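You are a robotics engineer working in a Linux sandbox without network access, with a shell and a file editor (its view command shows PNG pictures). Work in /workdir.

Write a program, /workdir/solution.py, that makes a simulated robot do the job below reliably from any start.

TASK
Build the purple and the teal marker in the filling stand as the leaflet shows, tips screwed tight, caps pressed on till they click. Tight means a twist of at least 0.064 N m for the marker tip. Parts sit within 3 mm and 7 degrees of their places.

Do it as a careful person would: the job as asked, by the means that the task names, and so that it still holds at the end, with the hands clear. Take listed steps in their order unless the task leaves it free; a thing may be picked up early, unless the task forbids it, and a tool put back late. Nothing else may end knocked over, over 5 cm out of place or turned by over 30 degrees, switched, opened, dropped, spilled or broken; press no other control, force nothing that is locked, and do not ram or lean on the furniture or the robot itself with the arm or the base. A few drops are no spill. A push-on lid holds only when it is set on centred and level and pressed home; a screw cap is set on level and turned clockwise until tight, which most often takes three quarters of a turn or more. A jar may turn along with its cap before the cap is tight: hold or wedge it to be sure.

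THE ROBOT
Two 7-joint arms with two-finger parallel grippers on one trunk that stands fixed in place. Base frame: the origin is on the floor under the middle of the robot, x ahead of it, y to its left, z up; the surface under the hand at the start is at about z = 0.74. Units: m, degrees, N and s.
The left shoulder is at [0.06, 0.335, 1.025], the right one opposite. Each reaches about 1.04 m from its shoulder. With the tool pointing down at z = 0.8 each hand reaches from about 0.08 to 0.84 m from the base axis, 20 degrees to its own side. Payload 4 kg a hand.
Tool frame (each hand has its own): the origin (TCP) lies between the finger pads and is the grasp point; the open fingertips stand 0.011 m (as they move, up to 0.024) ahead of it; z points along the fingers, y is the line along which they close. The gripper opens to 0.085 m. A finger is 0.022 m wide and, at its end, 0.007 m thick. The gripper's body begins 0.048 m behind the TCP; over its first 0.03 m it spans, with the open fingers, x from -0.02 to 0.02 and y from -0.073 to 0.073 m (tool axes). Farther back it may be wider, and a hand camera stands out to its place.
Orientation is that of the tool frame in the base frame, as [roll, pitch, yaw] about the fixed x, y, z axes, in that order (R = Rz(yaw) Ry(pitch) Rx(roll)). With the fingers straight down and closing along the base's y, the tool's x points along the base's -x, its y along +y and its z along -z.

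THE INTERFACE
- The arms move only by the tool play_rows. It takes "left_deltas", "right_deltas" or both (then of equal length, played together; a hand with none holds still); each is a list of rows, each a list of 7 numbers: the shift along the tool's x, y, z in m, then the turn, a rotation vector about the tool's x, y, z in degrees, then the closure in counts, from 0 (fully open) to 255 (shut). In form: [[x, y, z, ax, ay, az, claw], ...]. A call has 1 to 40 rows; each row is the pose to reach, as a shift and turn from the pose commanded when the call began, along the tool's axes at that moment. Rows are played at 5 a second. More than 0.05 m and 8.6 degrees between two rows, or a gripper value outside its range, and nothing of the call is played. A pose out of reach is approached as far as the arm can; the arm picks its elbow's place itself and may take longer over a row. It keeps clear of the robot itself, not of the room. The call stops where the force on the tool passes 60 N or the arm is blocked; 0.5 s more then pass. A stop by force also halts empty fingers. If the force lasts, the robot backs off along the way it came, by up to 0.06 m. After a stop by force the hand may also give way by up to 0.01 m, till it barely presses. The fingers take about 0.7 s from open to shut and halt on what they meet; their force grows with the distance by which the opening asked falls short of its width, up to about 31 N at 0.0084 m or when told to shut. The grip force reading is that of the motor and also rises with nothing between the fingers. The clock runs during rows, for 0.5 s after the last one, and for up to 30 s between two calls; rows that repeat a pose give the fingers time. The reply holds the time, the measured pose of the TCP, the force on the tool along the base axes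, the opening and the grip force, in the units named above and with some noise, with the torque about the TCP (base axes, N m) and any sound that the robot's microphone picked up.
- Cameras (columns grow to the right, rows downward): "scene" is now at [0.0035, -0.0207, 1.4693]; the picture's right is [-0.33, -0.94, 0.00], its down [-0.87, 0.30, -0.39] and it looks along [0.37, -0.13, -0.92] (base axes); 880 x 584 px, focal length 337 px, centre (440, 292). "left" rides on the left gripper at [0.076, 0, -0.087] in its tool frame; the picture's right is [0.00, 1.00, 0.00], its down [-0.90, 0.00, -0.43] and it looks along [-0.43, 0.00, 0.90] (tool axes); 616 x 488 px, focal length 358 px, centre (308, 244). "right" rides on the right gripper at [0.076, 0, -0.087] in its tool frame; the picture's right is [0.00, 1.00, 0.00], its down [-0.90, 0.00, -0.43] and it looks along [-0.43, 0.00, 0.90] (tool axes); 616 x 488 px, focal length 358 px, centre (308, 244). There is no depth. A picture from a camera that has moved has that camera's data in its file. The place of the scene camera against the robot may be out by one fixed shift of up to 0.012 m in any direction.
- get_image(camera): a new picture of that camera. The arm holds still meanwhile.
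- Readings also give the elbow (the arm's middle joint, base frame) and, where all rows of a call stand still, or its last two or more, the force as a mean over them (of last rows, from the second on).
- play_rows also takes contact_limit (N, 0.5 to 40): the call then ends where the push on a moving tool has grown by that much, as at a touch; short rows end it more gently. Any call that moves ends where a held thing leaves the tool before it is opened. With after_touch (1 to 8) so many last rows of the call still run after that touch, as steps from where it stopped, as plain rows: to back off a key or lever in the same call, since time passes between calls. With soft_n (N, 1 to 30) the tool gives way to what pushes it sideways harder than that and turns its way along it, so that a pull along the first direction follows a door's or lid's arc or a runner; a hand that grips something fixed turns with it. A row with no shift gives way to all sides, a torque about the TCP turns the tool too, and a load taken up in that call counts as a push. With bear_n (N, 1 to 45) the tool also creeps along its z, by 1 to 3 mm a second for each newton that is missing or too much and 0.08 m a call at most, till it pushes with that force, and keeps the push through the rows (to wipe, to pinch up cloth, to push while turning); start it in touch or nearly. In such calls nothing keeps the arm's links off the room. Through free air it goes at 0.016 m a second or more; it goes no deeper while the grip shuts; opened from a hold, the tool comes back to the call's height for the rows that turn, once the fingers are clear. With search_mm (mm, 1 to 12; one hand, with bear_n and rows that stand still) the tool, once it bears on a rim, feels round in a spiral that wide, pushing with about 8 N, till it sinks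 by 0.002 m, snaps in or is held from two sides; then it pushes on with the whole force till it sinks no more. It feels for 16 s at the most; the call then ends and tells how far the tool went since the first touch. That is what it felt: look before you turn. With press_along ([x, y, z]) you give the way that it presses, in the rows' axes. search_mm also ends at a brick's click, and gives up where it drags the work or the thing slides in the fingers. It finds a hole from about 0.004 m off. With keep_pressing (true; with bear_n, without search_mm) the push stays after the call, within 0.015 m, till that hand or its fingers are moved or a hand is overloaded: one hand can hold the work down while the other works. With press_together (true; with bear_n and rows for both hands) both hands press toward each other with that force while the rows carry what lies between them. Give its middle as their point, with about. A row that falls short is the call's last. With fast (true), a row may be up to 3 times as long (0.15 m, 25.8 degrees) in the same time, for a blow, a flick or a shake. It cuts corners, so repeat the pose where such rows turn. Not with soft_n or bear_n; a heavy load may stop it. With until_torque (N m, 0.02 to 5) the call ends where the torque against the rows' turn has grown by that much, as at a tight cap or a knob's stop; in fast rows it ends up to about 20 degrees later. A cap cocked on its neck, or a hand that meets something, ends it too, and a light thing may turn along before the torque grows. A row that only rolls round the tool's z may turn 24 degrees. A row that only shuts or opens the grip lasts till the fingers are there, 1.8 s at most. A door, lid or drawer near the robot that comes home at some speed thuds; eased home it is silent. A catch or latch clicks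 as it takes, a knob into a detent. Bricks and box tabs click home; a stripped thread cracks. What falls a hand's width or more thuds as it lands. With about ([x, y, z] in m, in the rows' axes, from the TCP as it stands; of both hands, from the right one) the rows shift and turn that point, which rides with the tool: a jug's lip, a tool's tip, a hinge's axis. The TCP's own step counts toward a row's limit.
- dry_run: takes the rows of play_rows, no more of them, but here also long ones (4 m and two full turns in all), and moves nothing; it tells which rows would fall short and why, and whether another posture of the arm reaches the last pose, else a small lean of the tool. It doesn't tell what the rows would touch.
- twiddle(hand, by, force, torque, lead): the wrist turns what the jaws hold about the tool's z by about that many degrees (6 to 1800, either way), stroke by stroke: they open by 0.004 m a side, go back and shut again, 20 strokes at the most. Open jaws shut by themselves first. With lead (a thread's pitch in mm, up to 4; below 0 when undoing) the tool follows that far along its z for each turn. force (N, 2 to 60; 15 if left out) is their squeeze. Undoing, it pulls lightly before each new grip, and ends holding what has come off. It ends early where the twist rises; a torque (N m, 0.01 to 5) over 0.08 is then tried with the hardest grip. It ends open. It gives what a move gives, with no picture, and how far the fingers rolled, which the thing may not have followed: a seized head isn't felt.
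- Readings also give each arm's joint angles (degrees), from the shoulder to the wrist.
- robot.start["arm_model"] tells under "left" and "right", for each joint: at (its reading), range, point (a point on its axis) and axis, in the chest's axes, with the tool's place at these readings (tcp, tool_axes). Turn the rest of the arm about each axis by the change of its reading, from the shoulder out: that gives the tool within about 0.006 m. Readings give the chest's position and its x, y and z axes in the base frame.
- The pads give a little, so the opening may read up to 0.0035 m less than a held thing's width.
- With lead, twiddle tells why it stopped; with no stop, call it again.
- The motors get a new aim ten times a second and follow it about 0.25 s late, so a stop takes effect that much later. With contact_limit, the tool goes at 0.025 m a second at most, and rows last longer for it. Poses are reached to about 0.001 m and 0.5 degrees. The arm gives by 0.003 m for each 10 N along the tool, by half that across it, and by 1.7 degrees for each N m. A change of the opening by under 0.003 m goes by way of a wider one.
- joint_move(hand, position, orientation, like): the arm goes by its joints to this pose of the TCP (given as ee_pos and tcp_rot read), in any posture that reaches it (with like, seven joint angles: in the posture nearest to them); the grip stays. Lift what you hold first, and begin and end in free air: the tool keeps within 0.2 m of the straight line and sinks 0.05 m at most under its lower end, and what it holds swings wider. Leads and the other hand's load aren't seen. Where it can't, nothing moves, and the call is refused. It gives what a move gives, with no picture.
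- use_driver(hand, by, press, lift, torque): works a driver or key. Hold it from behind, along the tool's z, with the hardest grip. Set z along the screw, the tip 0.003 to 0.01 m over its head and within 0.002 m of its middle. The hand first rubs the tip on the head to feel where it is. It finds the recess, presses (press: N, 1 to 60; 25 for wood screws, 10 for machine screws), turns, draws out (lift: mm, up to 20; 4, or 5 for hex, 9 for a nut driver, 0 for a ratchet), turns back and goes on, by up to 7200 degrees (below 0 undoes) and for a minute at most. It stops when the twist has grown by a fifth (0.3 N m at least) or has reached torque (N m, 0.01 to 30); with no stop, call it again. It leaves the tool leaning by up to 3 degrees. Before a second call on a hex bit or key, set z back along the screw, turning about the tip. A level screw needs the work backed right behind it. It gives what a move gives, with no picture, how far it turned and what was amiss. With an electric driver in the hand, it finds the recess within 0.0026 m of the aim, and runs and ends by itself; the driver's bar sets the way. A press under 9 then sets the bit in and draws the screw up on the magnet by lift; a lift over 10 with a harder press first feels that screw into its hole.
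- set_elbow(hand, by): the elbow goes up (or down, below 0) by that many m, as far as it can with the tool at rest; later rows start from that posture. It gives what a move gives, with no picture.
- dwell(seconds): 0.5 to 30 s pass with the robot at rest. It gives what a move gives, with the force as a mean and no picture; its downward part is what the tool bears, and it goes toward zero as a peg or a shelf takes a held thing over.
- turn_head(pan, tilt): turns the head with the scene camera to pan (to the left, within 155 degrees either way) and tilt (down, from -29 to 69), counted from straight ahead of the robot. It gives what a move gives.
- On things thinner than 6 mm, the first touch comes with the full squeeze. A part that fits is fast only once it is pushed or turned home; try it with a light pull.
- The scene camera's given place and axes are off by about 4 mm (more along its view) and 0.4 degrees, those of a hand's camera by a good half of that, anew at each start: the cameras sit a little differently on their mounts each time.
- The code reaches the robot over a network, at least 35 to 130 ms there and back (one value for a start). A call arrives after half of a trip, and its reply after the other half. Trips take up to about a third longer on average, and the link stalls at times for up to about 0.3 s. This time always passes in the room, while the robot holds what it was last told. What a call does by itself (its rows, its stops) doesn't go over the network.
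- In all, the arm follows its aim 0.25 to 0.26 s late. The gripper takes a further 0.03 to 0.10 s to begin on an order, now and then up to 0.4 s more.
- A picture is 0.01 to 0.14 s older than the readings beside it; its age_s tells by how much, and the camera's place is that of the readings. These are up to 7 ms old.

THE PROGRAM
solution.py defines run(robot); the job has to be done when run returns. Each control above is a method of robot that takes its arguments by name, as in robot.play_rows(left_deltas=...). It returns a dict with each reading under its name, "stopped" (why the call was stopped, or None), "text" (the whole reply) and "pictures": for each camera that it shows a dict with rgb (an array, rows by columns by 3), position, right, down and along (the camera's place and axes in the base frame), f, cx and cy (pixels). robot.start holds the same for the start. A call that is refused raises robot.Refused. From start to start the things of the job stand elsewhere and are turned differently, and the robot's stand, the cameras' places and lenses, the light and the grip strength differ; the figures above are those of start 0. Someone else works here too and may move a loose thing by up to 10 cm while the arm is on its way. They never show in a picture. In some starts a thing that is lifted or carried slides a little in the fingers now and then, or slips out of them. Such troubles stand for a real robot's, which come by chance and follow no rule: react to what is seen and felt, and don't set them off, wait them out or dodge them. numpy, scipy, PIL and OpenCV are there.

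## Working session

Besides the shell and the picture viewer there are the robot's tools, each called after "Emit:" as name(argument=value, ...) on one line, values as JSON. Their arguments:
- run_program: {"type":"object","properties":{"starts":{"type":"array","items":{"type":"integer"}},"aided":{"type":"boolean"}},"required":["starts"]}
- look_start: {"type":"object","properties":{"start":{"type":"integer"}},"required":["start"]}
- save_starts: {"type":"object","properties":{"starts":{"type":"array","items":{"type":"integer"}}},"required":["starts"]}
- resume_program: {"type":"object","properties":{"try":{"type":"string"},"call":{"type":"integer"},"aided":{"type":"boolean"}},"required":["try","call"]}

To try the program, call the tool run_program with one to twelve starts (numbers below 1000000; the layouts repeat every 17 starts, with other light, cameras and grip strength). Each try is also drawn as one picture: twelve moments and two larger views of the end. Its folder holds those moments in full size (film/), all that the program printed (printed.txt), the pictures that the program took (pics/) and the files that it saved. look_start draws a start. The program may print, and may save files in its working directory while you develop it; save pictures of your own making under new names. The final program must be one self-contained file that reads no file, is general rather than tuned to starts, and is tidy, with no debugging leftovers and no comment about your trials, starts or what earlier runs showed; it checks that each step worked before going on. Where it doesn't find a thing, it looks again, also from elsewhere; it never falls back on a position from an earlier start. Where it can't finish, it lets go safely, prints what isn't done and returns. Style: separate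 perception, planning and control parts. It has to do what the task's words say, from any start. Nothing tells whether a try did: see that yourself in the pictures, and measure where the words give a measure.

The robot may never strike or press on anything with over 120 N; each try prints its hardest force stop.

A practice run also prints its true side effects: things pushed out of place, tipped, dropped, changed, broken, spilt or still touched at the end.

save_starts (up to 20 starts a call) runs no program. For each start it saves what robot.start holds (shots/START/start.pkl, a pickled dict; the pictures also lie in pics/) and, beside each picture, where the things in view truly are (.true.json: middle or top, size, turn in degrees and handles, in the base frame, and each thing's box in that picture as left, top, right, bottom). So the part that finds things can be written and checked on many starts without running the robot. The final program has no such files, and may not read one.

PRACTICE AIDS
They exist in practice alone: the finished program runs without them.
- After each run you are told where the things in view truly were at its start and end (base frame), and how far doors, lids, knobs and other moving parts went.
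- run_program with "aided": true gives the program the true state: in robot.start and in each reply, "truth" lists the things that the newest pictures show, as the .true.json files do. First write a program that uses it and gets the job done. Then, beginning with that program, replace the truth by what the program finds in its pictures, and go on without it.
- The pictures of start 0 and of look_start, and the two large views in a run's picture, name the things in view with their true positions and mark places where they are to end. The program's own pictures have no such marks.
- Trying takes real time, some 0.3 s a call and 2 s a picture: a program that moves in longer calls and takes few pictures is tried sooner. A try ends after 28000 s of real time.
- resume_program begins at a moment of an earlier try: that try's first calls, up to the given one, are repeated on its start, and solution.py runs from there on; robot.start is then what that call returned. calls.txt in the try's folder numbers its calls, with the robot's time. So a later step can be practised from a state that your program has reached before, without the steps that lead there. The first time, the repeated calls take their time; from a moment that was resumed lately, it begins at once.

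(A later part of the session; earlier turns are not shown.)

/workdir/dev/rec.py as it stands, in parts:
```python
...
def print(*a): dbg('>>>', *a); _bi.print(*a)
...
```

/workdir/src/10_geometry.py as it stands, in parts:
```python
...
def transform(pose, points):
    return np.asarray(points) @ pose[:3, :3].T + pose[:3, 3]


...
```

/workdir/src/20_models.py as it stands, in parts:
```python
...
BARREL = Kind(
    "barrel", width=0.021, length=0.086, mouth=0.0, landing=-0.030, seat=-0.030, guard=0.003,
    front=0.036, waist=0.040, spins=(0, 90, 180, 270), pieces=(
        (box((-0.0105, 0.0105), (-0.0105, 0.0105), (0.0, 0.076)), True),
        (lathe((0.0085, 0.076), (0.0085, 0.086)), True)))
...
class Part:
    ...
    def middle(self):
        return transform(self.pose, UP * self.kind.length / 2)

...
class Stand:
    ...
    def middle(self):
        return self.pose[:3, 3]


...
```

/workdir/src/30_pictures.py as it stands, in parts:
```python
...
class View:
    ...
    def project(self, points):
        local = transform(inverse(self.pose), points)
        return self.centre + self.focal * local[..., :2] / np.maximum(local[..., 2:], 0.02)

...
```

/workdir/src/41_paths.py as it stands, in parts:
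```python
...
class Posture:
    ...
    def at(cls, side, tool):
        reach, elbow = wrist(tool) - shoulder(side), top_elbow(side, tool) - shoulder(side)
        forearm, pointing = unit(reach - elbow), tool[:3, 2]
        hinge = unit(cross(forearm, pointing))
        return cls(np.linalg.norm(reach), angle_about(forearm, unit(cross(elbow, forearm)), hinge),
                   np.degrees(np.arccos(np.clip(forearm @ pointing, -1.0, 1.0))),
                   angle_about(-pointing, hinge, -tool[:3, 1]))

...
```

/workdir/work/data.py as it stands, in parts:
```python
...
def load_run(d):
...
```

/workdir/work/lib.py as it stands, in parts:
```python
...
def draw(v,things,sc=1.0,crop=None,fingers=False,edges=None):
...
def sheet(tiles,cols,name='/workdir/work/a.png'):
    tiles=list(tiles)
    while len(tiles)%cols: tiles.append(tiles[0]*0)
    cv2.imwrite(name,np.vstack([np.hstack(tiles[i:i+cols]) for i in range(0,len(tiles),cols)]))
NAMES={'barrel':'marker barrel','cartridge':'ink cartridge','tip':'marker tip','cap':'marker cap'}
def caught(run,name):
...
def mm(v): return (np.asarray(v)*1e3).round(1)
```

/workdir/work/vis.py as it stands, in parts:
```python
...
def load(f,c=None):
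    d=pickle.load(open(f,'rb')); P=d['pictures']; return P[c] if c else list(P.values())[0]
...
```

```bash
cd /workdir; cat src/60_job.py; cat dev/hooks.py dev/rec.py
```

```text
# ======================================================================================
# Control: the job
# ======================================================================================

MAX_TROUBLES = 7           # for one part
MAX_STEPS = 24
HEIGHT_TOLERANCE = 0.002


class Job:
    def __init__(self, robot):
        self.robot = robot
        self.arms = {side: Arm(robot, side) for side in SIDE_SIGN}
        self.arm = self.arms["left"]
        self.scene = Scene(NOMINAL_TABLE, np.full(GRID, 0.15, np.float32), None, {})
        self.surveyed = False      # whether the scene can be trusted
        self.watchful = True       # whether any change in view calls for a new survey
        self.finished = set()

    # ---- moving about ----

    def obstacles(self):
        return Obstacles(self.scene, self.scene.things(), self.arm.side)

    def travel(self, goal):
        arm = self.arm
        poses = route(arm.side, arm.pose, arm.roll, goal, arm.points(), self.obstacles())
        if poses is None:
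            raise Trouble(f"the {arm.side} arm has no way there")
        arm.follow(poses)

    def look_from(self, pose):
        arm = self.arm
        if not arm.load:
            arm.set_opening(FULL_OPENING)
        self.travel(self.obstacles().above(arm.side, pose, arm.points()))
        return arm.look()

    def use(self, side):
        """Parks the one hand to work with the other."""
        if side != self.arm.side:
            self.travel(parking_pose(self.arm.side))
            self.arm = self.arms[side]
        if self.scene.stand and not self.arm.camera.calibrated:
            self.calibrate_camera([])
        return self.arm

    # ---- looking ----

    def look_down(self, spots):
        side = self.arm.side
        return [self.look_from(camera_over(side, (x, y), SIDE_SIGN[side] * yaw, self.scene.table))
                for x, y, yaw in spots]

    def calibrate_camera(self, views):
        scene, arm = self.scene, self.arm
        views = views + [self.look_from(camera_toward(arm.side, scene.stand.middle(), *place))
                         for place in CALIBRATION_VIEWS]
        known_height = any(other.camera.calibrated for other in self.arms.values())
        stand = calibrate(arm.camera, scene.stand, views, scene.loose.values(), known_height)
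        if not arm.camera.calibrated:
            raise Trouble("the stand is not where it was")
        scene.stand, scene.table = stand, stand.pose[2, 3] - STAND_SIZE[2]

    def survey(self, needed):
        """Finds the stand, the loose parts and the clutter. Looks further if it misses the stand
        or the needed part."""
        scene, arm = self.scene, self.arm
        built = scene.stand.built if scene.stand else ()
        at_hand = {part.key for part in (*built, arm.load) if part}
        wanted = [key for key in itertools.product(BUILD_ORDER, COLOURS) if key not in at_hand]
        views = []
        for spots in (SURVEY_SPOTS, FURTHER_SPOTS):
            views += self.look_down(spots)
            stand = find_stand(views, scene.table, built)
            if stand:
                scene.stand = stand
                if not arm.camera.calibrated:
                    scene.clutter = map_clutter(views, scene.table, scene.things())
                    self.calibrate_camera(views)
                floors = [scene.table, scene.table + STAND_SIZE[2]]
                scene.loose = find_parts(wanted, views, floors, [scene.stand])
                scene.clutter = map_clutter(views, scene.table, scene.things())
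                if needed in scene.loose or needed in at_hand:
                    self.surveyed = True
                    return
        raise Trouble("it is not to be seen" if stand else "the stand is not to be seen")

    def watch(self, view, near):
        """Checks that the things are still where they were. One doubt for each part is followed up."""
        if self.watchful and scene_changed(self.scene, view, near):
            self.watchful = False
            raise Trouble("something has been moved")

    def check_load(self, view):
        """Sees how the part sits in the fingers. Returns whether it has slid by much."""
        held = track_held(view, self.scene.things())
        if held is None:
            raise Trouble("it is not to be seen in the fingers")
        distance, angle = gap(self.arm.load.pose, held.pose)
        self.arm.load = view.load = held
        return distance > 0.004 or angle > 4

    def check_marker(self, colour, views):
        stand, fit = fit_marker(self.scene.stand, colour, views, self.scene.loose.values())
        if not fit.good():
            raise Trouble("the stand is not where it was")
        self.scene.stand = stand

    def inspect(self, key):
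        """Looks at the top part of a marker from two sides. Returns how far it stands over its seat."""
        (kind, colour), scene, arm = key, self.scene, self.arm
        top = scene.stand.marker(colour)[-1]
        rolls = (45, -45) if arm.roll > 0 else (-45, 45)
        views = [self.look_from(camera_toward(arm.side, top.middle(), roll, 0.20)) for roll in rolls]
        stand = measure_top(scene.stand, colour, views, scene.loose.values())
        if stand is None:
            if not any(is_missing(scene.stand.with_marker(colour, []), colour, view, ()) for view in views):
                scene.stand = scene.stand.with_marker(colour, scene.stand.marker(colour)[:-1])
            raise Trouble("it is not on its marker")
        scene.stand = stand
        return stand.height_of(stand.marker(colour)[-1]) - kind.seat

    # ---- taking and setting ----

    def take(self, move):
        arm, scene, part = self.use(move.side), self.scene, move.part
        hold = inverse(part.pose) @ move.tool
        views = []

        def look_again():
            views.append(arm.look())
            found = track_resting(part, views, scene.things(without=part.key))
            if found is None:
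                raise Trouble("it is not where it was")
            scene.loose[part.key] = found
            return found

        arm.set_opening(part.kind.width + move.play)
        self.travel(raised(move.tool, APPROACH))
        part = look_again()
        self.watch(views[0], part.middle())
        tool = part.pose @ hold
        lowest = transform(tool, fingertips(arm.opening))[:, 2].min()
        arm.settle(raised(tool, min(part.corners()[:, 2].max() - lowest + 0.012, APPROACH)),
                   tolerance=move.play / 7)
        if arm.creep(raised(tool, 0.002), step=0.005)["stopped"]:
            raise Trouble("the fingers met something on the way down")
        part = look_again()
        arm.settle(part.pose @ hold, tolerance=0.0008)
        arm.grasp(part)
        del scene.loose[part.key]
        arm.rise(0.04)

    def lay(self, move):
        """Sets the held part on the table, to take it with another grip."""
        arm, scene = self.arm, self.scene
        self.travel(raised(move.tool, APPROACH))
        view = arm.look()
        if self.check_load(view):
            return
        self.watch(view, move.part.middle())
        tool = setting_pose(arm.load, move.part.pose, scene.table + FLOOR_GAP / 2)
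        arm.follow([raised(tool, 0.02)])
        arm.creep(tool, step=0.002)
        if arm.pose[2, 3] > tool[2, 3] + 0.005:
            raise Trouble("it met something on the way down")
        arm.release(move.part.kind)
        scene.loose[move.part.key] = move.part
        arm.rise(0.06)

    def seat(self, move):
        """Sets the held part into its marker."""
        arm, scene = self.arm, self.scene
        kind, colour = move.part.key

        def over(height):
            """The tool pose with the part's foot at a height over the stand's top."""
            part = seating_pose(arm.load, scene.stand, move.spin)[1]
            return raised(part.pose @ inverse(arm.load.pose), height - kind.landing)

        top = max(corners[:, 2].max() for corners in
                  scene.stand.with_marker(other_colour(colour), []).solids()) - scene.stand.pose[2, 3]
        self.travel(over(top + 0.03))
        for height in (top + 0.01, kind.mouth + 0.003):
            view = arm.look()
            if self.check_load(view):
                return
            self.check_marker(colour, [view])
            self.watch(view, move.part.middle())
            arm.settle(over(height), tolerance=0.001 if height > top else 0.0005)
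        self.insert(seating_pose(arm.load, scene.stand, move.spin)[0], kind)
        arm.release(kind)
        part = seating_pose(move.part.at(np.eye(4)), scene.stand, move.spin)[1]
        scene.stand = scene.stand.with_marker(colour, [*scene.stand.marker(colour), part])
        arm.rise(0.06)

    def insert(self, goal, kind):
        """Lowers the held part to the goal. If it meets the rim, it feels for the way in."""
        arm = self.arm

        def short():
            return arm.pose[2, 3] - goal[2, 3] > HEIGHT_TOLERANCE

        arm.creep(goal)
        if kind is CAP:
            arm.bear_down(12)
        if short():
            arm.bear_down(6, search_mm=4)
        if short():
            arm.creep(raised(arm.pose, goal[2, 3] - arm.pose[2, 3]))
        if short():
            raise Trouble("it does not go in")

    # ---- fastening ----

    def screw(self, key, planner):
        """Screws a tip that has been set on. Returns whether it went tight."""
        scene, colour = self.scene, key[1]
        hold = grip(TIP, 0, False)
        move = planner.from_above(scene.stand.marker(colour)[-1], hold, turning=True)
        arm = self.come_over(move, TIP.width + 0.010, 0.05)
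        tip = scene.stand.marker(colour)[-1]
        tool = placed(move.tool, (tip.pose @ hold)[:3, 3])
        arm.settle(raised(tool, 0.028), tolerance=0.0015)
        if arm.creep(tool, step=0.005)["stopped"]:
            raise Trouble("the fingers met something on the way down")
        arm.settle(tool)
        left = 360 * ((scene.stand.height_of(tip) - TIP.seat) / THREAD_PITCH + 1)
        tight = False
        while left > 30 and not tight:
            tight, rolled = arm.twiddle(left)
            left -= max(rolled, 90)
        arm.release(TIP)
        arm.rise(0.06)
        return tight

    def press(self, key, planner):
        """Presses a part home with the shut fingers."""
        (kind, colour), scene = key, self.scene
        hold = shift(z=kind.length + fingertip_reach(0.0)) @ POINTING_DOWN
        move = planner.from_above(scene.stand.marker(colour)[-1], hold)
        arm = self.come_over(move, 0.0, 0.04)
        tool = placed(move.tool, (scene.stand.seat(*key).pose @ hold)[:3, 3])
        arm.settle(raised(tool, move.tool[2, 3] - tool[2, 3] + 0.006))
        arm.creep(tool)
        if kind is CAP:
            arm.bear_down(18)
        arm.rise(0.05)

    def come_over(self, move, opening, height):
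        """Brings an empty hand over a marker and sees exactly where that stands."""
        if move.cost >= BLOCKED:
            raise Trouble("no hand can get at it from above")
        arm = self.use(move.side)
        arm.set_opening(opening)
        self.travel(drawn_in(arm.side, raised(move.tool, height)))
        self.check_marker(move.part.colour, [arm.look()])
        return arm

    # ---- the job ----

    def advance(self, key):
        """Does the next step for one part."""
        if not self.surveyed or not self.knows(key):
            self.survey(key)
        kind, arm = key[0], self.arm
        planner = Planner(self.scene, key, arm.side)
        if any(part.key == key for part in self.scene.stand.built):
            tight = kind is not TIP or self.screw(key, planner)
            if self.inspect(key) < HEIGHT_TOLERANCE and tight:
                self.finished.add(key)
            elif kind is not TIP:
                self.press(key, Planner(self.scene, key, self.arm.side))
            return
        move = planner.onward(arm.side, arm.load) if arm.load else planner.taking(self.scene.loose[key])
        if move.cost >= BLOCKED:
            raise Trouble("there is no room for the hand")
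        if not arm.load:
            self.take(move)
        elif move.spin is None:
            self.lay(move)
        else:
            self.seat(move)

    def knows(self, key):
        parts = [*self.scene.loose.values(), *self.scene.stand.built, self.arm.load]
        return any(part and part.key == key for part in parts)

    def back_off(self):
        """Gets the hand clear after some trouble."""
        arm = self.arm
        with suppress(Trouble, self.robot.Refused):
            if not arm.load:
                arm.set_opening(min(arm.opening + 0.012, FULL_OPENING))
                arm.play([arm.pose] * 2)
            arm.rise(0.07)

    def fit_part(self, key):
        troubles = 0
        self.watchful = True
        for _ in range(MAX_STEPS):
            try:
                self.advance(key)
            except (Trouble, self.robot.Refused) as trouble:
                print(f"{key[1]} {key[0].name}: {trouble}")
                troubles += 1
                self.surveyed = False
                self.back_off()
            if key in self.finished or troubles >= MAX_TROUBLES:
                break
        if self.arm.load:
            self.let_go()

    def let_go(self):
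        """Leaves the held part on a free spot of the table."""
        arm = self.arm
        for _ in range(3):
            with suppress(Trouble, self.robot.Refused):
                if arm.load:
                    planner = Planner(self.scene, arm.load.key, arm.side)
                    move = planner.laying(arm.side, arm.load, [(part, 0) for part in planner.rests()])
                    if move.cost < BLOCKED:
                        self.lay(move)

    def build(self):
        self.use("right")
        for index, kind in enumerate(BUILD_ORDER):
            for colour in COLOURS:
                if index == 0 or (BUILD_ORDER[index - 1], colour) in self.finished:
                    self.fit_part((kind, colour))
        with suppress(Trouble, self.robot.Refused):
            self.travel(parking_pose(self.arm.side))


def run(robot):
    job = Job(robot)
    job.build()
    missing = [f"{colour} {kind.name}" for kind in BUILD_ORDER for colour in COLOURS
               if (kind, colour) not in job.finished]
    print(f"Not done: {', '.join(missing)}." if missing else "Both markers are built.")


# ---- development only: log what perception and planning decide ----
def _mm(v): return (np.asarray(v) * 1e3).round(1)
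def _wrap(owner, name, show):
    f = getattr(owner, name) if not isinstance(owner, dict) else owner[name]
    def g(*a, **k):
        t = _tm.process_time(); r = f(*a, **k)
        try: dbg('* %s (%.1fs)' % (name, _tm.process_time() - t), show(r, *a, **k))
        except Exception as e: dbg('* %s hook error %r' % (name, e))
        return r
    if isinstance(owner, dict): owner[name] = g
    else: setattr(owner, name, g)
def _mv(m):
    if m.tool is None: return 'none'
    h = inverse(m.tool) @ m.part.pose
    return 'cost %.1f %s %s tool %s yaw %.0f tilt %.0f lean %.0f spin %s lying %s %s' % (m.cost, m.side, m.part, _mm(m.tool[:3, 3]), tool_yaw(m.tool), tool_tilt(m.tool), np.degrees(np.arctan2(h[0, 2], -h[2, 2])), m.spin, m.part.lying(), {k: round(float(v), 2) for k, v in vars(Posture.at(m.side, m.tool)).items()})
def _pre(name, show):
    f = getattr(Job, name)
    def g(self, *a, **k):
        dbg('== %s' % name, show(*a, **k)); return f(self, *a, **k)
    setattr(Job, name, g)
for _n in ('take', 'lay', 'seat'): _pre(_n, _mv)
_pre('come_over', lambda m, *a: _mv(m))
for _n in ('survey', 'screw', 'press', 'inspect'): _pre(_n, lambda k, *a: k[1] + ' ' + k[0].name)
_G = globals()
_wrap(_G, 'find_stand', lambda r, *a: r and (_mm(r.middle()), round(heading(r.pose[:3, 0]), 1)))
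_wrap(_G, 'calibrate', lambda r, c, *a: (c.calibrated, _mm(r.middle()), _mm(c.mount[:3, 3]), round(c.edge_bias, 2)))
_wrap(_G, 'find_parts', lambda r, *a: ' | '.join('%s %s%s' % (p, _mm(p.middle()), ' lying %.0f' % heading(p.pose[:3, 2]) if p.lying() else '') for p in r.values()))
_wrap(_G, 'track_resting', lambda r, p, *a: r and (_mm(r.middle()), 'moved', _mm(r.middle() - p.middle()), round(gap(r.pose, p.pose)[1], 1)))
_wrap(_G, 'track_held', lambda r, v, *a: r and ('foot', _mm(r.pose[:3, 3]), 'moved', _mm(r.pose[:3, 3] - v.load.pose[:3, 3]), turn_vector(r.pose @ inverse(v.load.pose)).round(1)))
_wrap(_G, 'fit_marker', lambda r, s, c, *a, **k: (_mm(r[0].middle() - s.middle()), round(gap(r[0].pose, s.pose)[1], 2), 'seat', _mm(r[0].seat(CAP, c).pose[:2, 3]), r[1].matched, r[1].expected))
_wrap(_G, 'measure_top', lambda r, s, c, *a: r and ('over seat', _mm(r.height_of(r.marker(c)[-1]) - r.marker(c)[-1].kind.seat)))
MAX_TROUBLES = 2
_f0 = Job.insert
def _ins(self, goal, kind):
    dbg('-- insert goal', _mm(goal[:3, 3]), 'off', _mm(self.arm.pose[:3, 3] - goal[:3, 3]))
    try: return _f0(self, goal, kind)
    finally: dbg('-- inserted off', _mm(self.arm.pose[:3, 3] - goal[:3, 3]))
Job.insert = _ins


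# ---- development only ----
import pickle as _pk, time as _tm, traceback as _tb, builtins as _bi
np.set_printoptions(precision=4, suppress=True, linewidth=200)
_out = open('log.txt', 'w')
def dbg(*a): _bi.print(*a, file=_out, flush=True)
def print(*a): dbg('>>>', *a); _bi.print(*a)
class _Rec:
    def __init__(s, robot):
        s._r = robot; s.start = robot.start; s.Refused = robot.Refused; s.log = [('start', {}, s._slim(robot.start))]; s.last = robot.start; s.truth = {}
    def _slim(s, r):
        r = dict(r); r['pictures'] = {c: {k: v for k, v in p.items() if k != 'rgb'} for c, p in r.get('pictures', {}).items()}; return r
    def __getattr__(s, name):
        f = getattr(s._r, name)
        def call(**k):
            r = f(**k); s.log.append((name, k, s._slim(r)))
            if 'time' in r: s.last = r
            extra = [l for l in r['text'].split('\n') if not l.startswith(('left_', 'right_', 'time', 'chest', 'head pan', 'left joints allow', 'right joints allow'))]
            side = 'left' if 'left_deltas' in k or k.get('hand') == 'left' else 'right'
            if name not in ('get_image', 'dry_run'):
                dbg('  #%d %s t=%s' % (len(s.log) - 1, name, r.get('time')), side[0], len(k.get(side + '_deltas', [])), {a: b for a, b in k.items() if 'deltas' not in a} or '', r[side + '_ee_pos'], r[side + '_tcp_rot'], 'F', r[side + '_contact_force'], 'w', r[side + '_opening'], 'J', [round(j) for j in r[side + '_joint angles']], 'E', [round(j, 2) for j in r[side + '_elbow']], r['stopped'] or '', extra or '')
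            elif name == 'dry_run':
                if 'every row' not in r['text']: dbg('  #%d dry' % (len(s.log) - 1), r['text'][:300])
            else: dbg('  #%d picture' % (len(s.log) - 1), k['camera'])
            return r
        return call
    def save(s): _pk.dump(s.log, open('log.pkl', 'wb'))
_run = run
def run(robot):
    r = _Rec(robot)
    try: _run(r)
    except Exception: print(_tb.format_exc())
    finally: r.save()
```

```bash
cd /workdir; cat work/lib.py work/replay.py work/t9.py work/lg.sh work/build.sh work/ed.py work/p1.py; ls runs/014_start1 runs/014_start1/pics | head -30
```

```text
import glob as _g
exec(''.join(open(f).read() for f in sorted(_g.glob('/workdir/src/[1-4]*.py'))))
from data import *
np.set_printoptions(precision=3,suppress=True,linewidth=170)
def tool_of(r,side):
    T=shift(*r[side+'_ee_pos']); T[:3,:3]=Rotation.from_euler('xyz',r[side+'_tcp_rot'],degrees=True).as_matrix(); return T
def views_of(log):
    cams={s:Camera(log[0][2]['pictures'][s],tool_of(log[0][2],s)) for s in ('left','right')}; V=[]; last=None
    for i,(n,k,r) in enumerate(log):
        if 'right_ee_pos' in r: last=r
        for s in ('left','right'):
            if s in r['pictures'] and 'rgb' in r['pictures'][s]:
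                v=View(r['pictures'][s],cams[s],tool_of(last,s),last[s+'_opening']); v.side=s; v.call=i; V.append(v)
    return cams,V
def draw(v,things,sc=1.0,crop=None,fingers=False,edges=None):
    im=(255*np.clip(v.rgb[:,:,::-1]/255,0,1)**0.6).astype(np.uint8).copy()
    if fingers: im[v.fingers,2]=120
    o=np.zeros(2)
    if crop is not None:
        c,h=crop; sc=sc/(2*h); o=np.array(c)-h; n=int(round(2*h*sc))
        im=cv2.warpAffine(im,np.array([[sc,0,-o[0]*sc],[0,sc,-o[1]*sc]]),(n,n),flags=cv2.INTER_CUBIC)
    else: im=cv2.warpAffine(im,np.array([[sc,0,0],[0,sc,0.]]),tuple((v.size*sc).astype(int)),flags=cv2.INTER_CUBIC)
    for p in silhouettes(v,things): cv2.polylines(im,[np.clip((p.polygon-o)*sc*16,-1e6,1e6).astype(np.int32)],True,(0,255,255),1,cv2.LINE_AA,4)
    if edges:
        for g in edges.groups:
            for p in (g[2]-o)*sc: cv2.circle(im,tuple(int(round(u)) for u in p),1,(0,0,255),-1)
    return im
def sheet(tiles,cols,name='/workdir/work/a.png'):
    tiles=list(tiles)
    while len(tiles)%cols: tiles.append(tiles[0]*0)
    cv2.imwrite(name,np.vstack([np.hstack(tiles[i:i+cols]) for i in range(0,len(tiles),cols)]))
NAMES={'barrel':'marker barrel','cartridge':'ink cartridge','tip':'marker tip','cap':'marker cap'}
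def caught(run,name):
    "-> list of (call, args, result) rebuilt with the current source"
    log=load_run(f'/workdir/runs/{run}'); K={k.name:k for k in BUILD_ORDER}
    def un(o):
        if isinstance(o,list): return [un(x) for x in o]
        if not isinstance(o,tuple): return o
        if o[0]=='Kind': return K[o[1]]
        if o[0]=='Part': return Part(K[o[1]],o[2],o[3],tuple(o[4]))
        if o[0]=='Stand': return Stand(o[1],tuple(un(o[2])))
        if o[0]=='Scene': return Scene(o[1],o[2],un(o[3]),{p.key:p for p in un(o[4])})
        c=Camera.__new__(Camera); c.mount,c.gains,c.edge_bias=o[5:8]; c.calibrated=True
        v=View(list(log[o[1]][2]['pictures'].values())[0],c,o[2],o[3],un(o[4])); v.call=o[1]; return v
    return [(i,un(a),un(r)) for n,i,a,r in pickle.load(open(f'/workdir/runs/{run}/caught.pkl','rb')) if n==name]
def mm(v): return (np.asarray(v)*1e3).round(1)
"""Replays a logged run through that run's own solution.py, catching the arguments of chosen functions."""
import pickle,os,re,sys,io,contextlib
from data import load_run
class Done(BaseException): pass
class Fake:
    class Refused(Exception): pass
    def __init__(s,log): s.log=log; s.i=0; s.start=log[0][2]
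    def __getattr__(s,name):
        def call(**k):
            s.i+=1
            if s.i>=len(s.log) or s.log[s.i][0]!=name: print('replay ends at',s.i,name); raise Done
            return s.log[s.i][2]
        return call
def replay(run,names):
    src=open(f'/workdir/runs/{run}/solution.py').read()
    mt=re.search(r'\nMAX_TROUBLES = (\d+)\n',src.split('# ---- development only')[-1])
    G={'__name__':'__main__'}; exec(src.split('# ---- development only')[0],G)
    if mt: G['MAX_TROUBLES']=int(mt.group(1))
    log=load_run(f'/workdir/runs/{run}'); R=Fake(log); got=[]
    def dump(o):
        n=type(o).__name__
        if n=='View': return ('View',R.views[id(o)],o.tool,o.opening,dump(o.load),o.camera.mount.copy(),o.camera.gains,o.camera.edge_bias)
        if n=='Part': return ('Part',o.kind.name,o.colour,o.pose,o.bare)
        if n=='Kind': return ('Kind',o.name)
        if n=='Stand': return ('Stand',o.pose,dump(list(o.built)))
        if n=='Scene': return ('Scene',o.table,o.clutter,dump(o.stand),dump(list(o.loose.values())))
        if n in('list','tuple','dict_values'): return [dump(x) for x in o]
        if n=='dict': return [dump(x) for x in o.values()]
        if n in('Fit','Camera'): return None
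        return o
    R.views={}; keep=[]; l0=G['Arm'].look
    def look(self): v=l0(self); R.views[id(v)]=R.i; keep.append(v); return v
    G['Arm'].look=look
    for n in names:
        def mk(n,f):
            def g(*a,**k):
                d=dump(a); r=f(*a,**k); got.append((n,R.i,d,dump(r))); return r
            return g
        G[n]=mk(n,G[n])
    try: G['run'](R)
    except Done: pass
    pickle.dump(got,open(f'/workdir/runs/{run}/caught.pkl','wb'))
if __name__=='__main__':
    for r in sys.argv[1:]: replay(r,['track_held','track_resting','fit_marker','measure_top','find_parts','find_stand','map_clutter','scene_changed'])
from lib import *
C=caught('014_start1','track_held'); tiles=[]; n={}; last=-9; nom=None
for i,(v,others),r in C:
    k=v.load.key
    if nom is None or nom.key!=k or (k[0] is BARREL and i-last>12): nom=Part(*k,v.load.pose)
    last=i; n[k]=n.get(k,0)+1
    if n[k]>5: continue
    p=nom.at(v.tool@nom.pose); pads=v.tool@shift(z=0.012)
    f=refine(p,[v],(),(.004,.0003,.004,0,4,0),frame=pads,reaches=(3,2,1.5),held=True)
    q=inverse(v.tool)@f.thing.pose
    print(i,p,mm(q[:3,3]-nom.pose[:3,3]),turn_vector(q@inverse(nom.pose)).round(1)[1],f.matched,f.expected)
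    if n[k]==1 or (k[0] is BARREL and n[k]==2 and k[1]=='teal'): tiles.append(draw(v,[f.thing],380,(v.project(p.middle()),100 if k[0] is not BARREL else 160),edges=Edges(v,[f.thing],(),2,True)))
sheet(tiles,4)
#!/bin/bash
# lg.sh run [from] [to] [width]: compact log
sed -E "s/play_rows //; s/np.float64//g; s/\{'stretch.*//; s/ +/ /g; s/; the commanded pose is now the measured one//g" /workdir/runs/$1/log.txt | grep -v picture | sed -n "${2:-1},${3:-9999}p" | cut -c1-${4:-200}
#!/bin/bash
# build.sh [dev files...]: no arguments gives the final program
cd /workdir && cat src/*.py "$@" > solution.py && python -m py_compile solution.py && wc -l solution.py
def sub(f,a,b,cnt=1):
    f='/workdir/'+f; s=open(f).read(); assert a in s,(f,a); open(f,'w').write(s.replace(a,b,cnt))
def between(f,a,b,new):
    f='/workdir/'+f; s=open(f).read(); i=s.index(a); j=s.index(b,i) if b else len(s); open(f,'w').write(s[:i]+new+s[j:])
from lib import *
import json,time,sys,pickle
# planner dry test on true layouts (no clutter except leaflet)
for s in range(17):
    T={}
    for c in ('scene','left','right'):
        j=json.load(open(f'../shots/{s}/pics/000_{c}.true.json'))
        for t in (j if isinstance(j,list) else j.get('things',j)): T[(t['name'],tuple(t['centre']))]=t
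    T=list(T.values())
    if s==0: print(T[0])
    st=[t for t in T if t['name']=='filling stand'][0]
    stand=Stand(shift(st['centre'][0],st['centre'][1],0.778)@turn(z=st['yaw']))
    loose={}
    for k in BUILD_ORDER:
        for t,c in zip([t for t in T if t['name']==NAMES[k.name]],COLOURS):
            p=list(resting_parts(k,c,0.74,t['yaw']+90))[1 if k is BARREL else 0]
            loose[(k,c)]=p.at(shift(*(np.array(t['centre'])-p.middle())[:2])@p.pose)
    H=np.zeros(GRID,np.float32); H[round((0.83-0.15)/CELL):]=0.6
    sc=Scene(0.74,H,stand,loose); side='right'; out=[]; t0=time.time()
    for k in BUILD_ORDER:
        for c in COLOURS:
            if (k,c) not in loose: out.append('?'); continue
            for _ in range(3):
                pl=Planner(sc,(k,c),side); m=pl.taking(loose[(k,c)])
                if m.tool is None or m.cost>=BLOCKED: out.append(k.name[:3]+' FAIL'); break
                side=m.side; held=m.part.at(inverse(m.tool)@m.part.pose); m2=pl.onward(side,held); h=held.pose
                out.append('%s %s%.0f %.1f%s'%(k.name[:3],side[0],np.degrees(np.arctan2(h[0,2],-h[2,2])),m.cost,'>' if m2.spin is None else ''))
                if m2.spin is None: loose[(k,c)]=m2.part
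                else:
                    del loose[(k,c)]; sc.stand=sc.stand.with_marker(c,[*sc.stand.marker(c),sc.stand.seat(k,c)])
                    if k is TIP:
                        m3=Planner(sc,(k,c),side).from_above(sc.stand.marker(c)[-1],grip(TIP,0,False),True); side=m3.side; out.append('scr %s %.1f'%(side[0],m3.cost))
                    break
    print(s,'%.0fs'%(time.time()-t0),' | '.join(out))
runs/014_start1:
calls.txt
caught.pkl
film
film.png
log.pkl
log.txt
pics
printed.txt
solution.py

runs/014_start1/pics:
000_left.json
000_left.png
000_right.json
000_right.png
000_scene.json
000_scene.png
005_right.json
005_right.png
008_right.json
008_right.png
010_right.json
010_right.png
013_right.json
013_right.png
015_right.json
015_right.png
018_right.json
018_right.png
```

```bash
cd /workdir/work; time python t9.py; cat data.py; cat /workdir/runs/014_start1/printed.txt | tail -20
```

```text
33 purple barrel [-0.3  0.1  4. ] 1.8 [131] [172]
35 purple barrel [-0.3  0.1  4. ] 1.7 [134] [173]
91 teal barrel [-0.5 -0.   0.5] 0.1 [119] [156]
108 teal barrel [-0.8 -0.   0.6] 2.0 [151] [181]
110 teal barrel [-0.8 -0.   0.5] 2.2 [148] [181]
132 purple cartridge [0.3 0.2 0.7] -0.2 [85] [142]
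134 purple cartridge [ 0.6  0.1 -2.5] -1.4 [93] [143]
136 purple cartridge [ 1.1  0.1 -3.3] -1.5 [93] [144]
138 purple cartridge [0.6 0.2 0. ] -0.2 [94] [143]
161 purple cartridge [-0.4  0.1 -1.6] -0.3 [90] [145]
197 teal cartridge [-1.  -0.   2.2] 0.5 [81] [143]
200 teal cartridge [ 1.4 -0.1 -3.3] -0.7 [93] [145]
219 purple tip [ 0.6 -0.  -0.7] 1.3 [146] [225]
222 purple tip [ 0.6 -0.  -0.6] 1.4 [148] [225]
254 teal tip [-0.   0.2 -0.1] 1.7 [154] [225]
256 teal tip [ 0.1  0.1 -0.5] 1.4 [147] [224]
289 purple cap [-1.4  0.   1.5] 0.7 [91] [109]
292 purple cap [-1.5  0.   1.3] 0.3 [93] [109]
294 purple cap [-1.2 -0.   1. ] 0.0 [95] [109]
298 purple cap [-1.2  0.   0.8] 0.1 [85] [109]
300 purple cap [-1.1  0.   0.7] -0.0 [86] [109]
import pickle,glob,cv2,numpy as np,json,os
def load_run(d):
    "-> list of (call, args, reply) with rgb restored"
    log=pickle.load(open(d+'/log.pkl','rb'))
    files={c:sorted(glob.glob(f'{d}/pics/*_{c}.png')) for c in ('left','right','scene')}
    n={c:0 for c in files}
    for name,k,r in log:
        for c,p in r['pictures'].items():
            if n[c]<len(files[c]): p['file']=files[c][n[c]]; p['rgb']=cv2.imread(files[c][n[c]])[:,:,::-1].copy(); n[c]+=1
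    return log
def truth(log):
    t={}
    for _,_,r in log:
        for x in r.get('truth',[]): t[(x['name'],tuple(x['centre']))]=x
    return list(t.values())
teal barrel: it slipped out of the fingers
purple cartridge: it does not go in
teal cap: there is no room for the hand
teal cap: there is no room for the hand
Not done: purple cap, teal cap.
real	0m1.689s
user	0m1.635s
sys	0m0.216s
```

View /workdir/work/a.png

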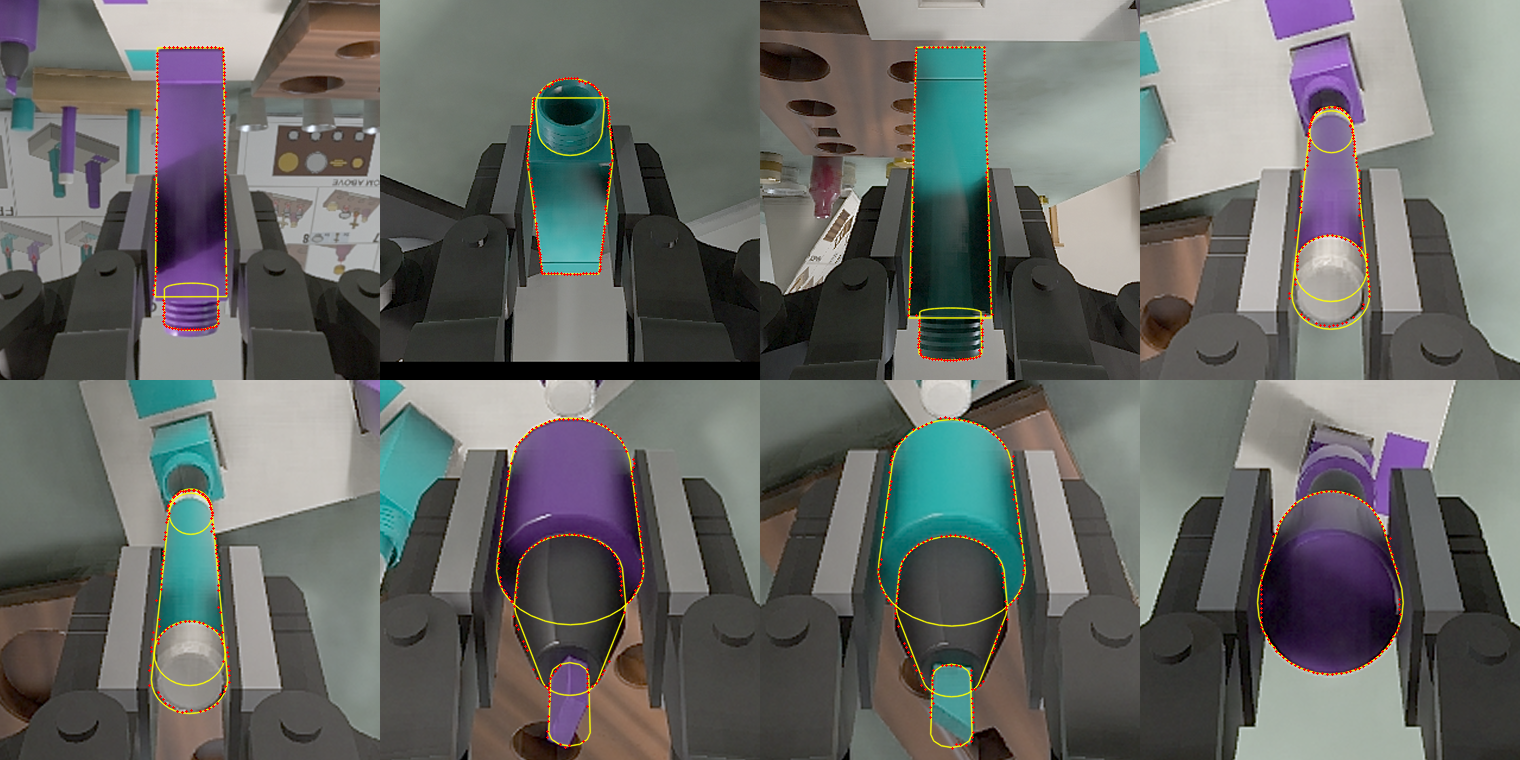

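```bash
cd /workdir/work; cat > t10.py <<'E'
from lib import *
log=load_run('/workdir/runs/014_start1')
C=caught('014_start1','track_held'); n={}; last=-9; nom=None
for i,(v,others),r in C:
    k=v.load.key
    if nom is None or nom.key!=k or (k[0] is BARREL and i-last>12): nom=Part(*k,v.load.pose)
    last=i; n[k]=n.get(k,0)+1
    if n[k]>3: continue
    p=nom.at(v.tool@nom.pose)
    T=[t for t in log[i][2].get('truth',[]) if t['name']==NAMES[k[0].name]]
    if not T: print(i,p,'no truth'); continue
    t=min(T,key=lambda t:np.linalg.norm(np.array(t['centre'])-p.middle()))
    print(i,p,'true-nom in tool',mm((np.array(t['centre'])-p.middle())@v.tool[:3,:3]),{a:b for a,b in t.items() if a not in('name','box')})
E
python t10.py
```

```text
33 purple barrel true-nom in tool [0.3 0.2 1.2] {'centre': [0.416, 0.102, 0.849], 'size': [0.021, 0.021, 0.086], 'yaw': -85.0, 'tilt': 0, 'foot_top_z': [0.805, 0.892]}
35 purple barrel true-nom in tool [ 0.9 -0.3  0.6] {'centre': [0.414, 0.102, 0.831], 'size': [0.021, 0.021, 0.086], 'yaw': -85.0, 'tilt': 0, 'foot_top_z': [0.788, 0.874]}
91 teal barrel true-nom in tool [ 1.3 -0.3 -0.5] {'centre': [0.433, -0.199, 0.86], 'size': [0.021, 0.021, 0.086], 'yaw': -45.0, 'tilt': 90, 'foot_top_z': [0.85, 0.871]}
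108 teal barrel true-nom in tool [ 0.3  0.2 -0.1] {'centre': [0.495, 0.109, 0.85], 'size': [0.021, 0.021, 0.086], 'yaw': 6.0, 'tilt': 0, 'foot_top_z': [0.807, 0.893]}
110 teal barrel true-nom in tool [0.6 0.4 0.2] {'centre': [0.495, 0.108, 0.83], 'size': [0.021, 0.021, 0.086], 'yaw': 5.0, 'tilt': 0, 'foot_top_z': [0.787, 0.873]}
132 purple cartridge true-nom in tool [0.4 0.2 1.7] {'centre': [0.414, 0.101, 0.903], 'size': [0.012, 0.012, 0.088], 'yaw': -134.0, 'tilt': 0, 'foot_top_z': [0.859, 0.947]}
134 purple cartridge true-nom in tool [ 0.1 -0.3  1.8] {'centre': [0.417, 0.105, 0.901], 'size': [0.012, 0.012, 0.088], 'yaw': -149.0, 'tilt': 1, 'foot_top_z': [0.857, 0.945]}
136 purple cartridge true-nom in tool [0.1 0.2 1.6] {'centre': [0.416, 0.105, 0.906], 'size': [0.012, 0.012, 0.088], 'yaw': -149.0, 'tilt': 4, 'foot_top_z': [0.862, 0.95]}
197 teal cartridge true-nom in tool [ 0.6 -0.6 -0.2] {'centre': [0.495, 0.109, 0.907], 'size': [0.012, 0.012, 0.088], 'yaw': -104.0, 'tilt': 0, 'foot_top_z': [0.863, 0.951]}
200 teal cartridge true-nom in tool [ 0.4 -0.3 -0.3] {'centre': [0.496, 0.109, 0.886], 'size': [0.012, 0.012, 0.088], 'yaw': -104.0, 'tilt': 0, 'foot_top_z': [0.842, 0.93]}
219 purple tip true-nom in tool [ 1.1 -0.2 -0.6] {'centre': [0.415, 0.102, 0.905], 'size': [0.024, 0.024, 0.055], 'yaw': 20.0, 'tilt': 0, 'foot_top_z': [0.877, 0.932]}
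222 purple tip true-nom in tool [ 1.1  0.  -0.1] {'centre': [0.415, 0.102, 0.884], 'size': [0.024, 0.024, 0.055], 'yaw': 20.0, 'tilt': 2, 'foot_top_z': [0.856, 0.912]}
254 teal tip true-nom in tool [-0.4 -0.  -0.2] {'centre': [0.495, 0.11, 0.905], 'size': [0.024, 0.024, 0.055], 'yaw': 147.0, 'tilt': 0, 'foot_top_z': [0.877, 0.933]}
256 teal tip true-nom in tool [ 0.4 -0.1 -0.3] {'centre': [0.496, 0.109, 0.884], 'size': [0.024, 0.024, 0.055], 'yaw': 147.0, 'tilt': 1, 'foot_top_z': [0.856, 0.912]}
289 purple cap true-nom in tool [-0.4 -0.6  0.1] {'centre': [0.415, 0.104, 0.923], 'size': [0.023, 0.023, 0.033], 'yaw': 154.0, 'tilt': 0, 'foot_top_z': [0.907, 0.94]}
292 purple cap true-nom in tool [ 0.  -0.4 -0.3] {'centre': [0.418, 0.103, 0.927], 'size': [0.023, 0.023, 0.033], 'yaw': 154.0, 'tilt': 11, 'foot_top_z': [0.907, 0.946]}
294 purple cap true-nom in tool [-0.2  0.3 -0.1] {'centre': [0.419, 0.107, 0.925], 'size': [0.023, 0.023, 0.033], 'yaw': -178.0, 'tilt': 23, 'foot_top_z': [0.904, 0.947]}
```

```bash
cd /workdir/work; cat > t11.py <<'E'
from lib import *
C=caught('014_start1','track_held'); tiles=[]; n={}; last=-9; nom=None
for i,(v,others),r in C:
    k=v.load.key
    if nom is None or nom.key!=k or (k[0] is BARREL and i-last>12): nom=Part(*k,v.load.pose)
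    last=i
    p=nom.at(v.tool@nom.pose)
    if i in (33,200,256):
        for z in ((0.004,p.kind.length-0.004)):
            c=v.project(transform(p.pose,[0,0,z]))
            tiles.append(draw(v,[],380,(c,45))); tiles.append(draw(v,[p],380,(c,45)))
sheet(tiles,4)
E
python t11.py; grep -E "#(30|31|32|130|131|195|196|217|218|252|253|287|288) " ../runs/014_start1/log.txt | sed -E 's/.*(w [0-9.]+).*/\1/'
```

```text
w 0.0208
w 0.0208
w 0.0208
w 0.0117
w 0.0117
w 0.0122
w 0.0122
w 0.0233
w 0.0233
w 0.0237
w 0.0237
w 0.0222
w 0.0222
```

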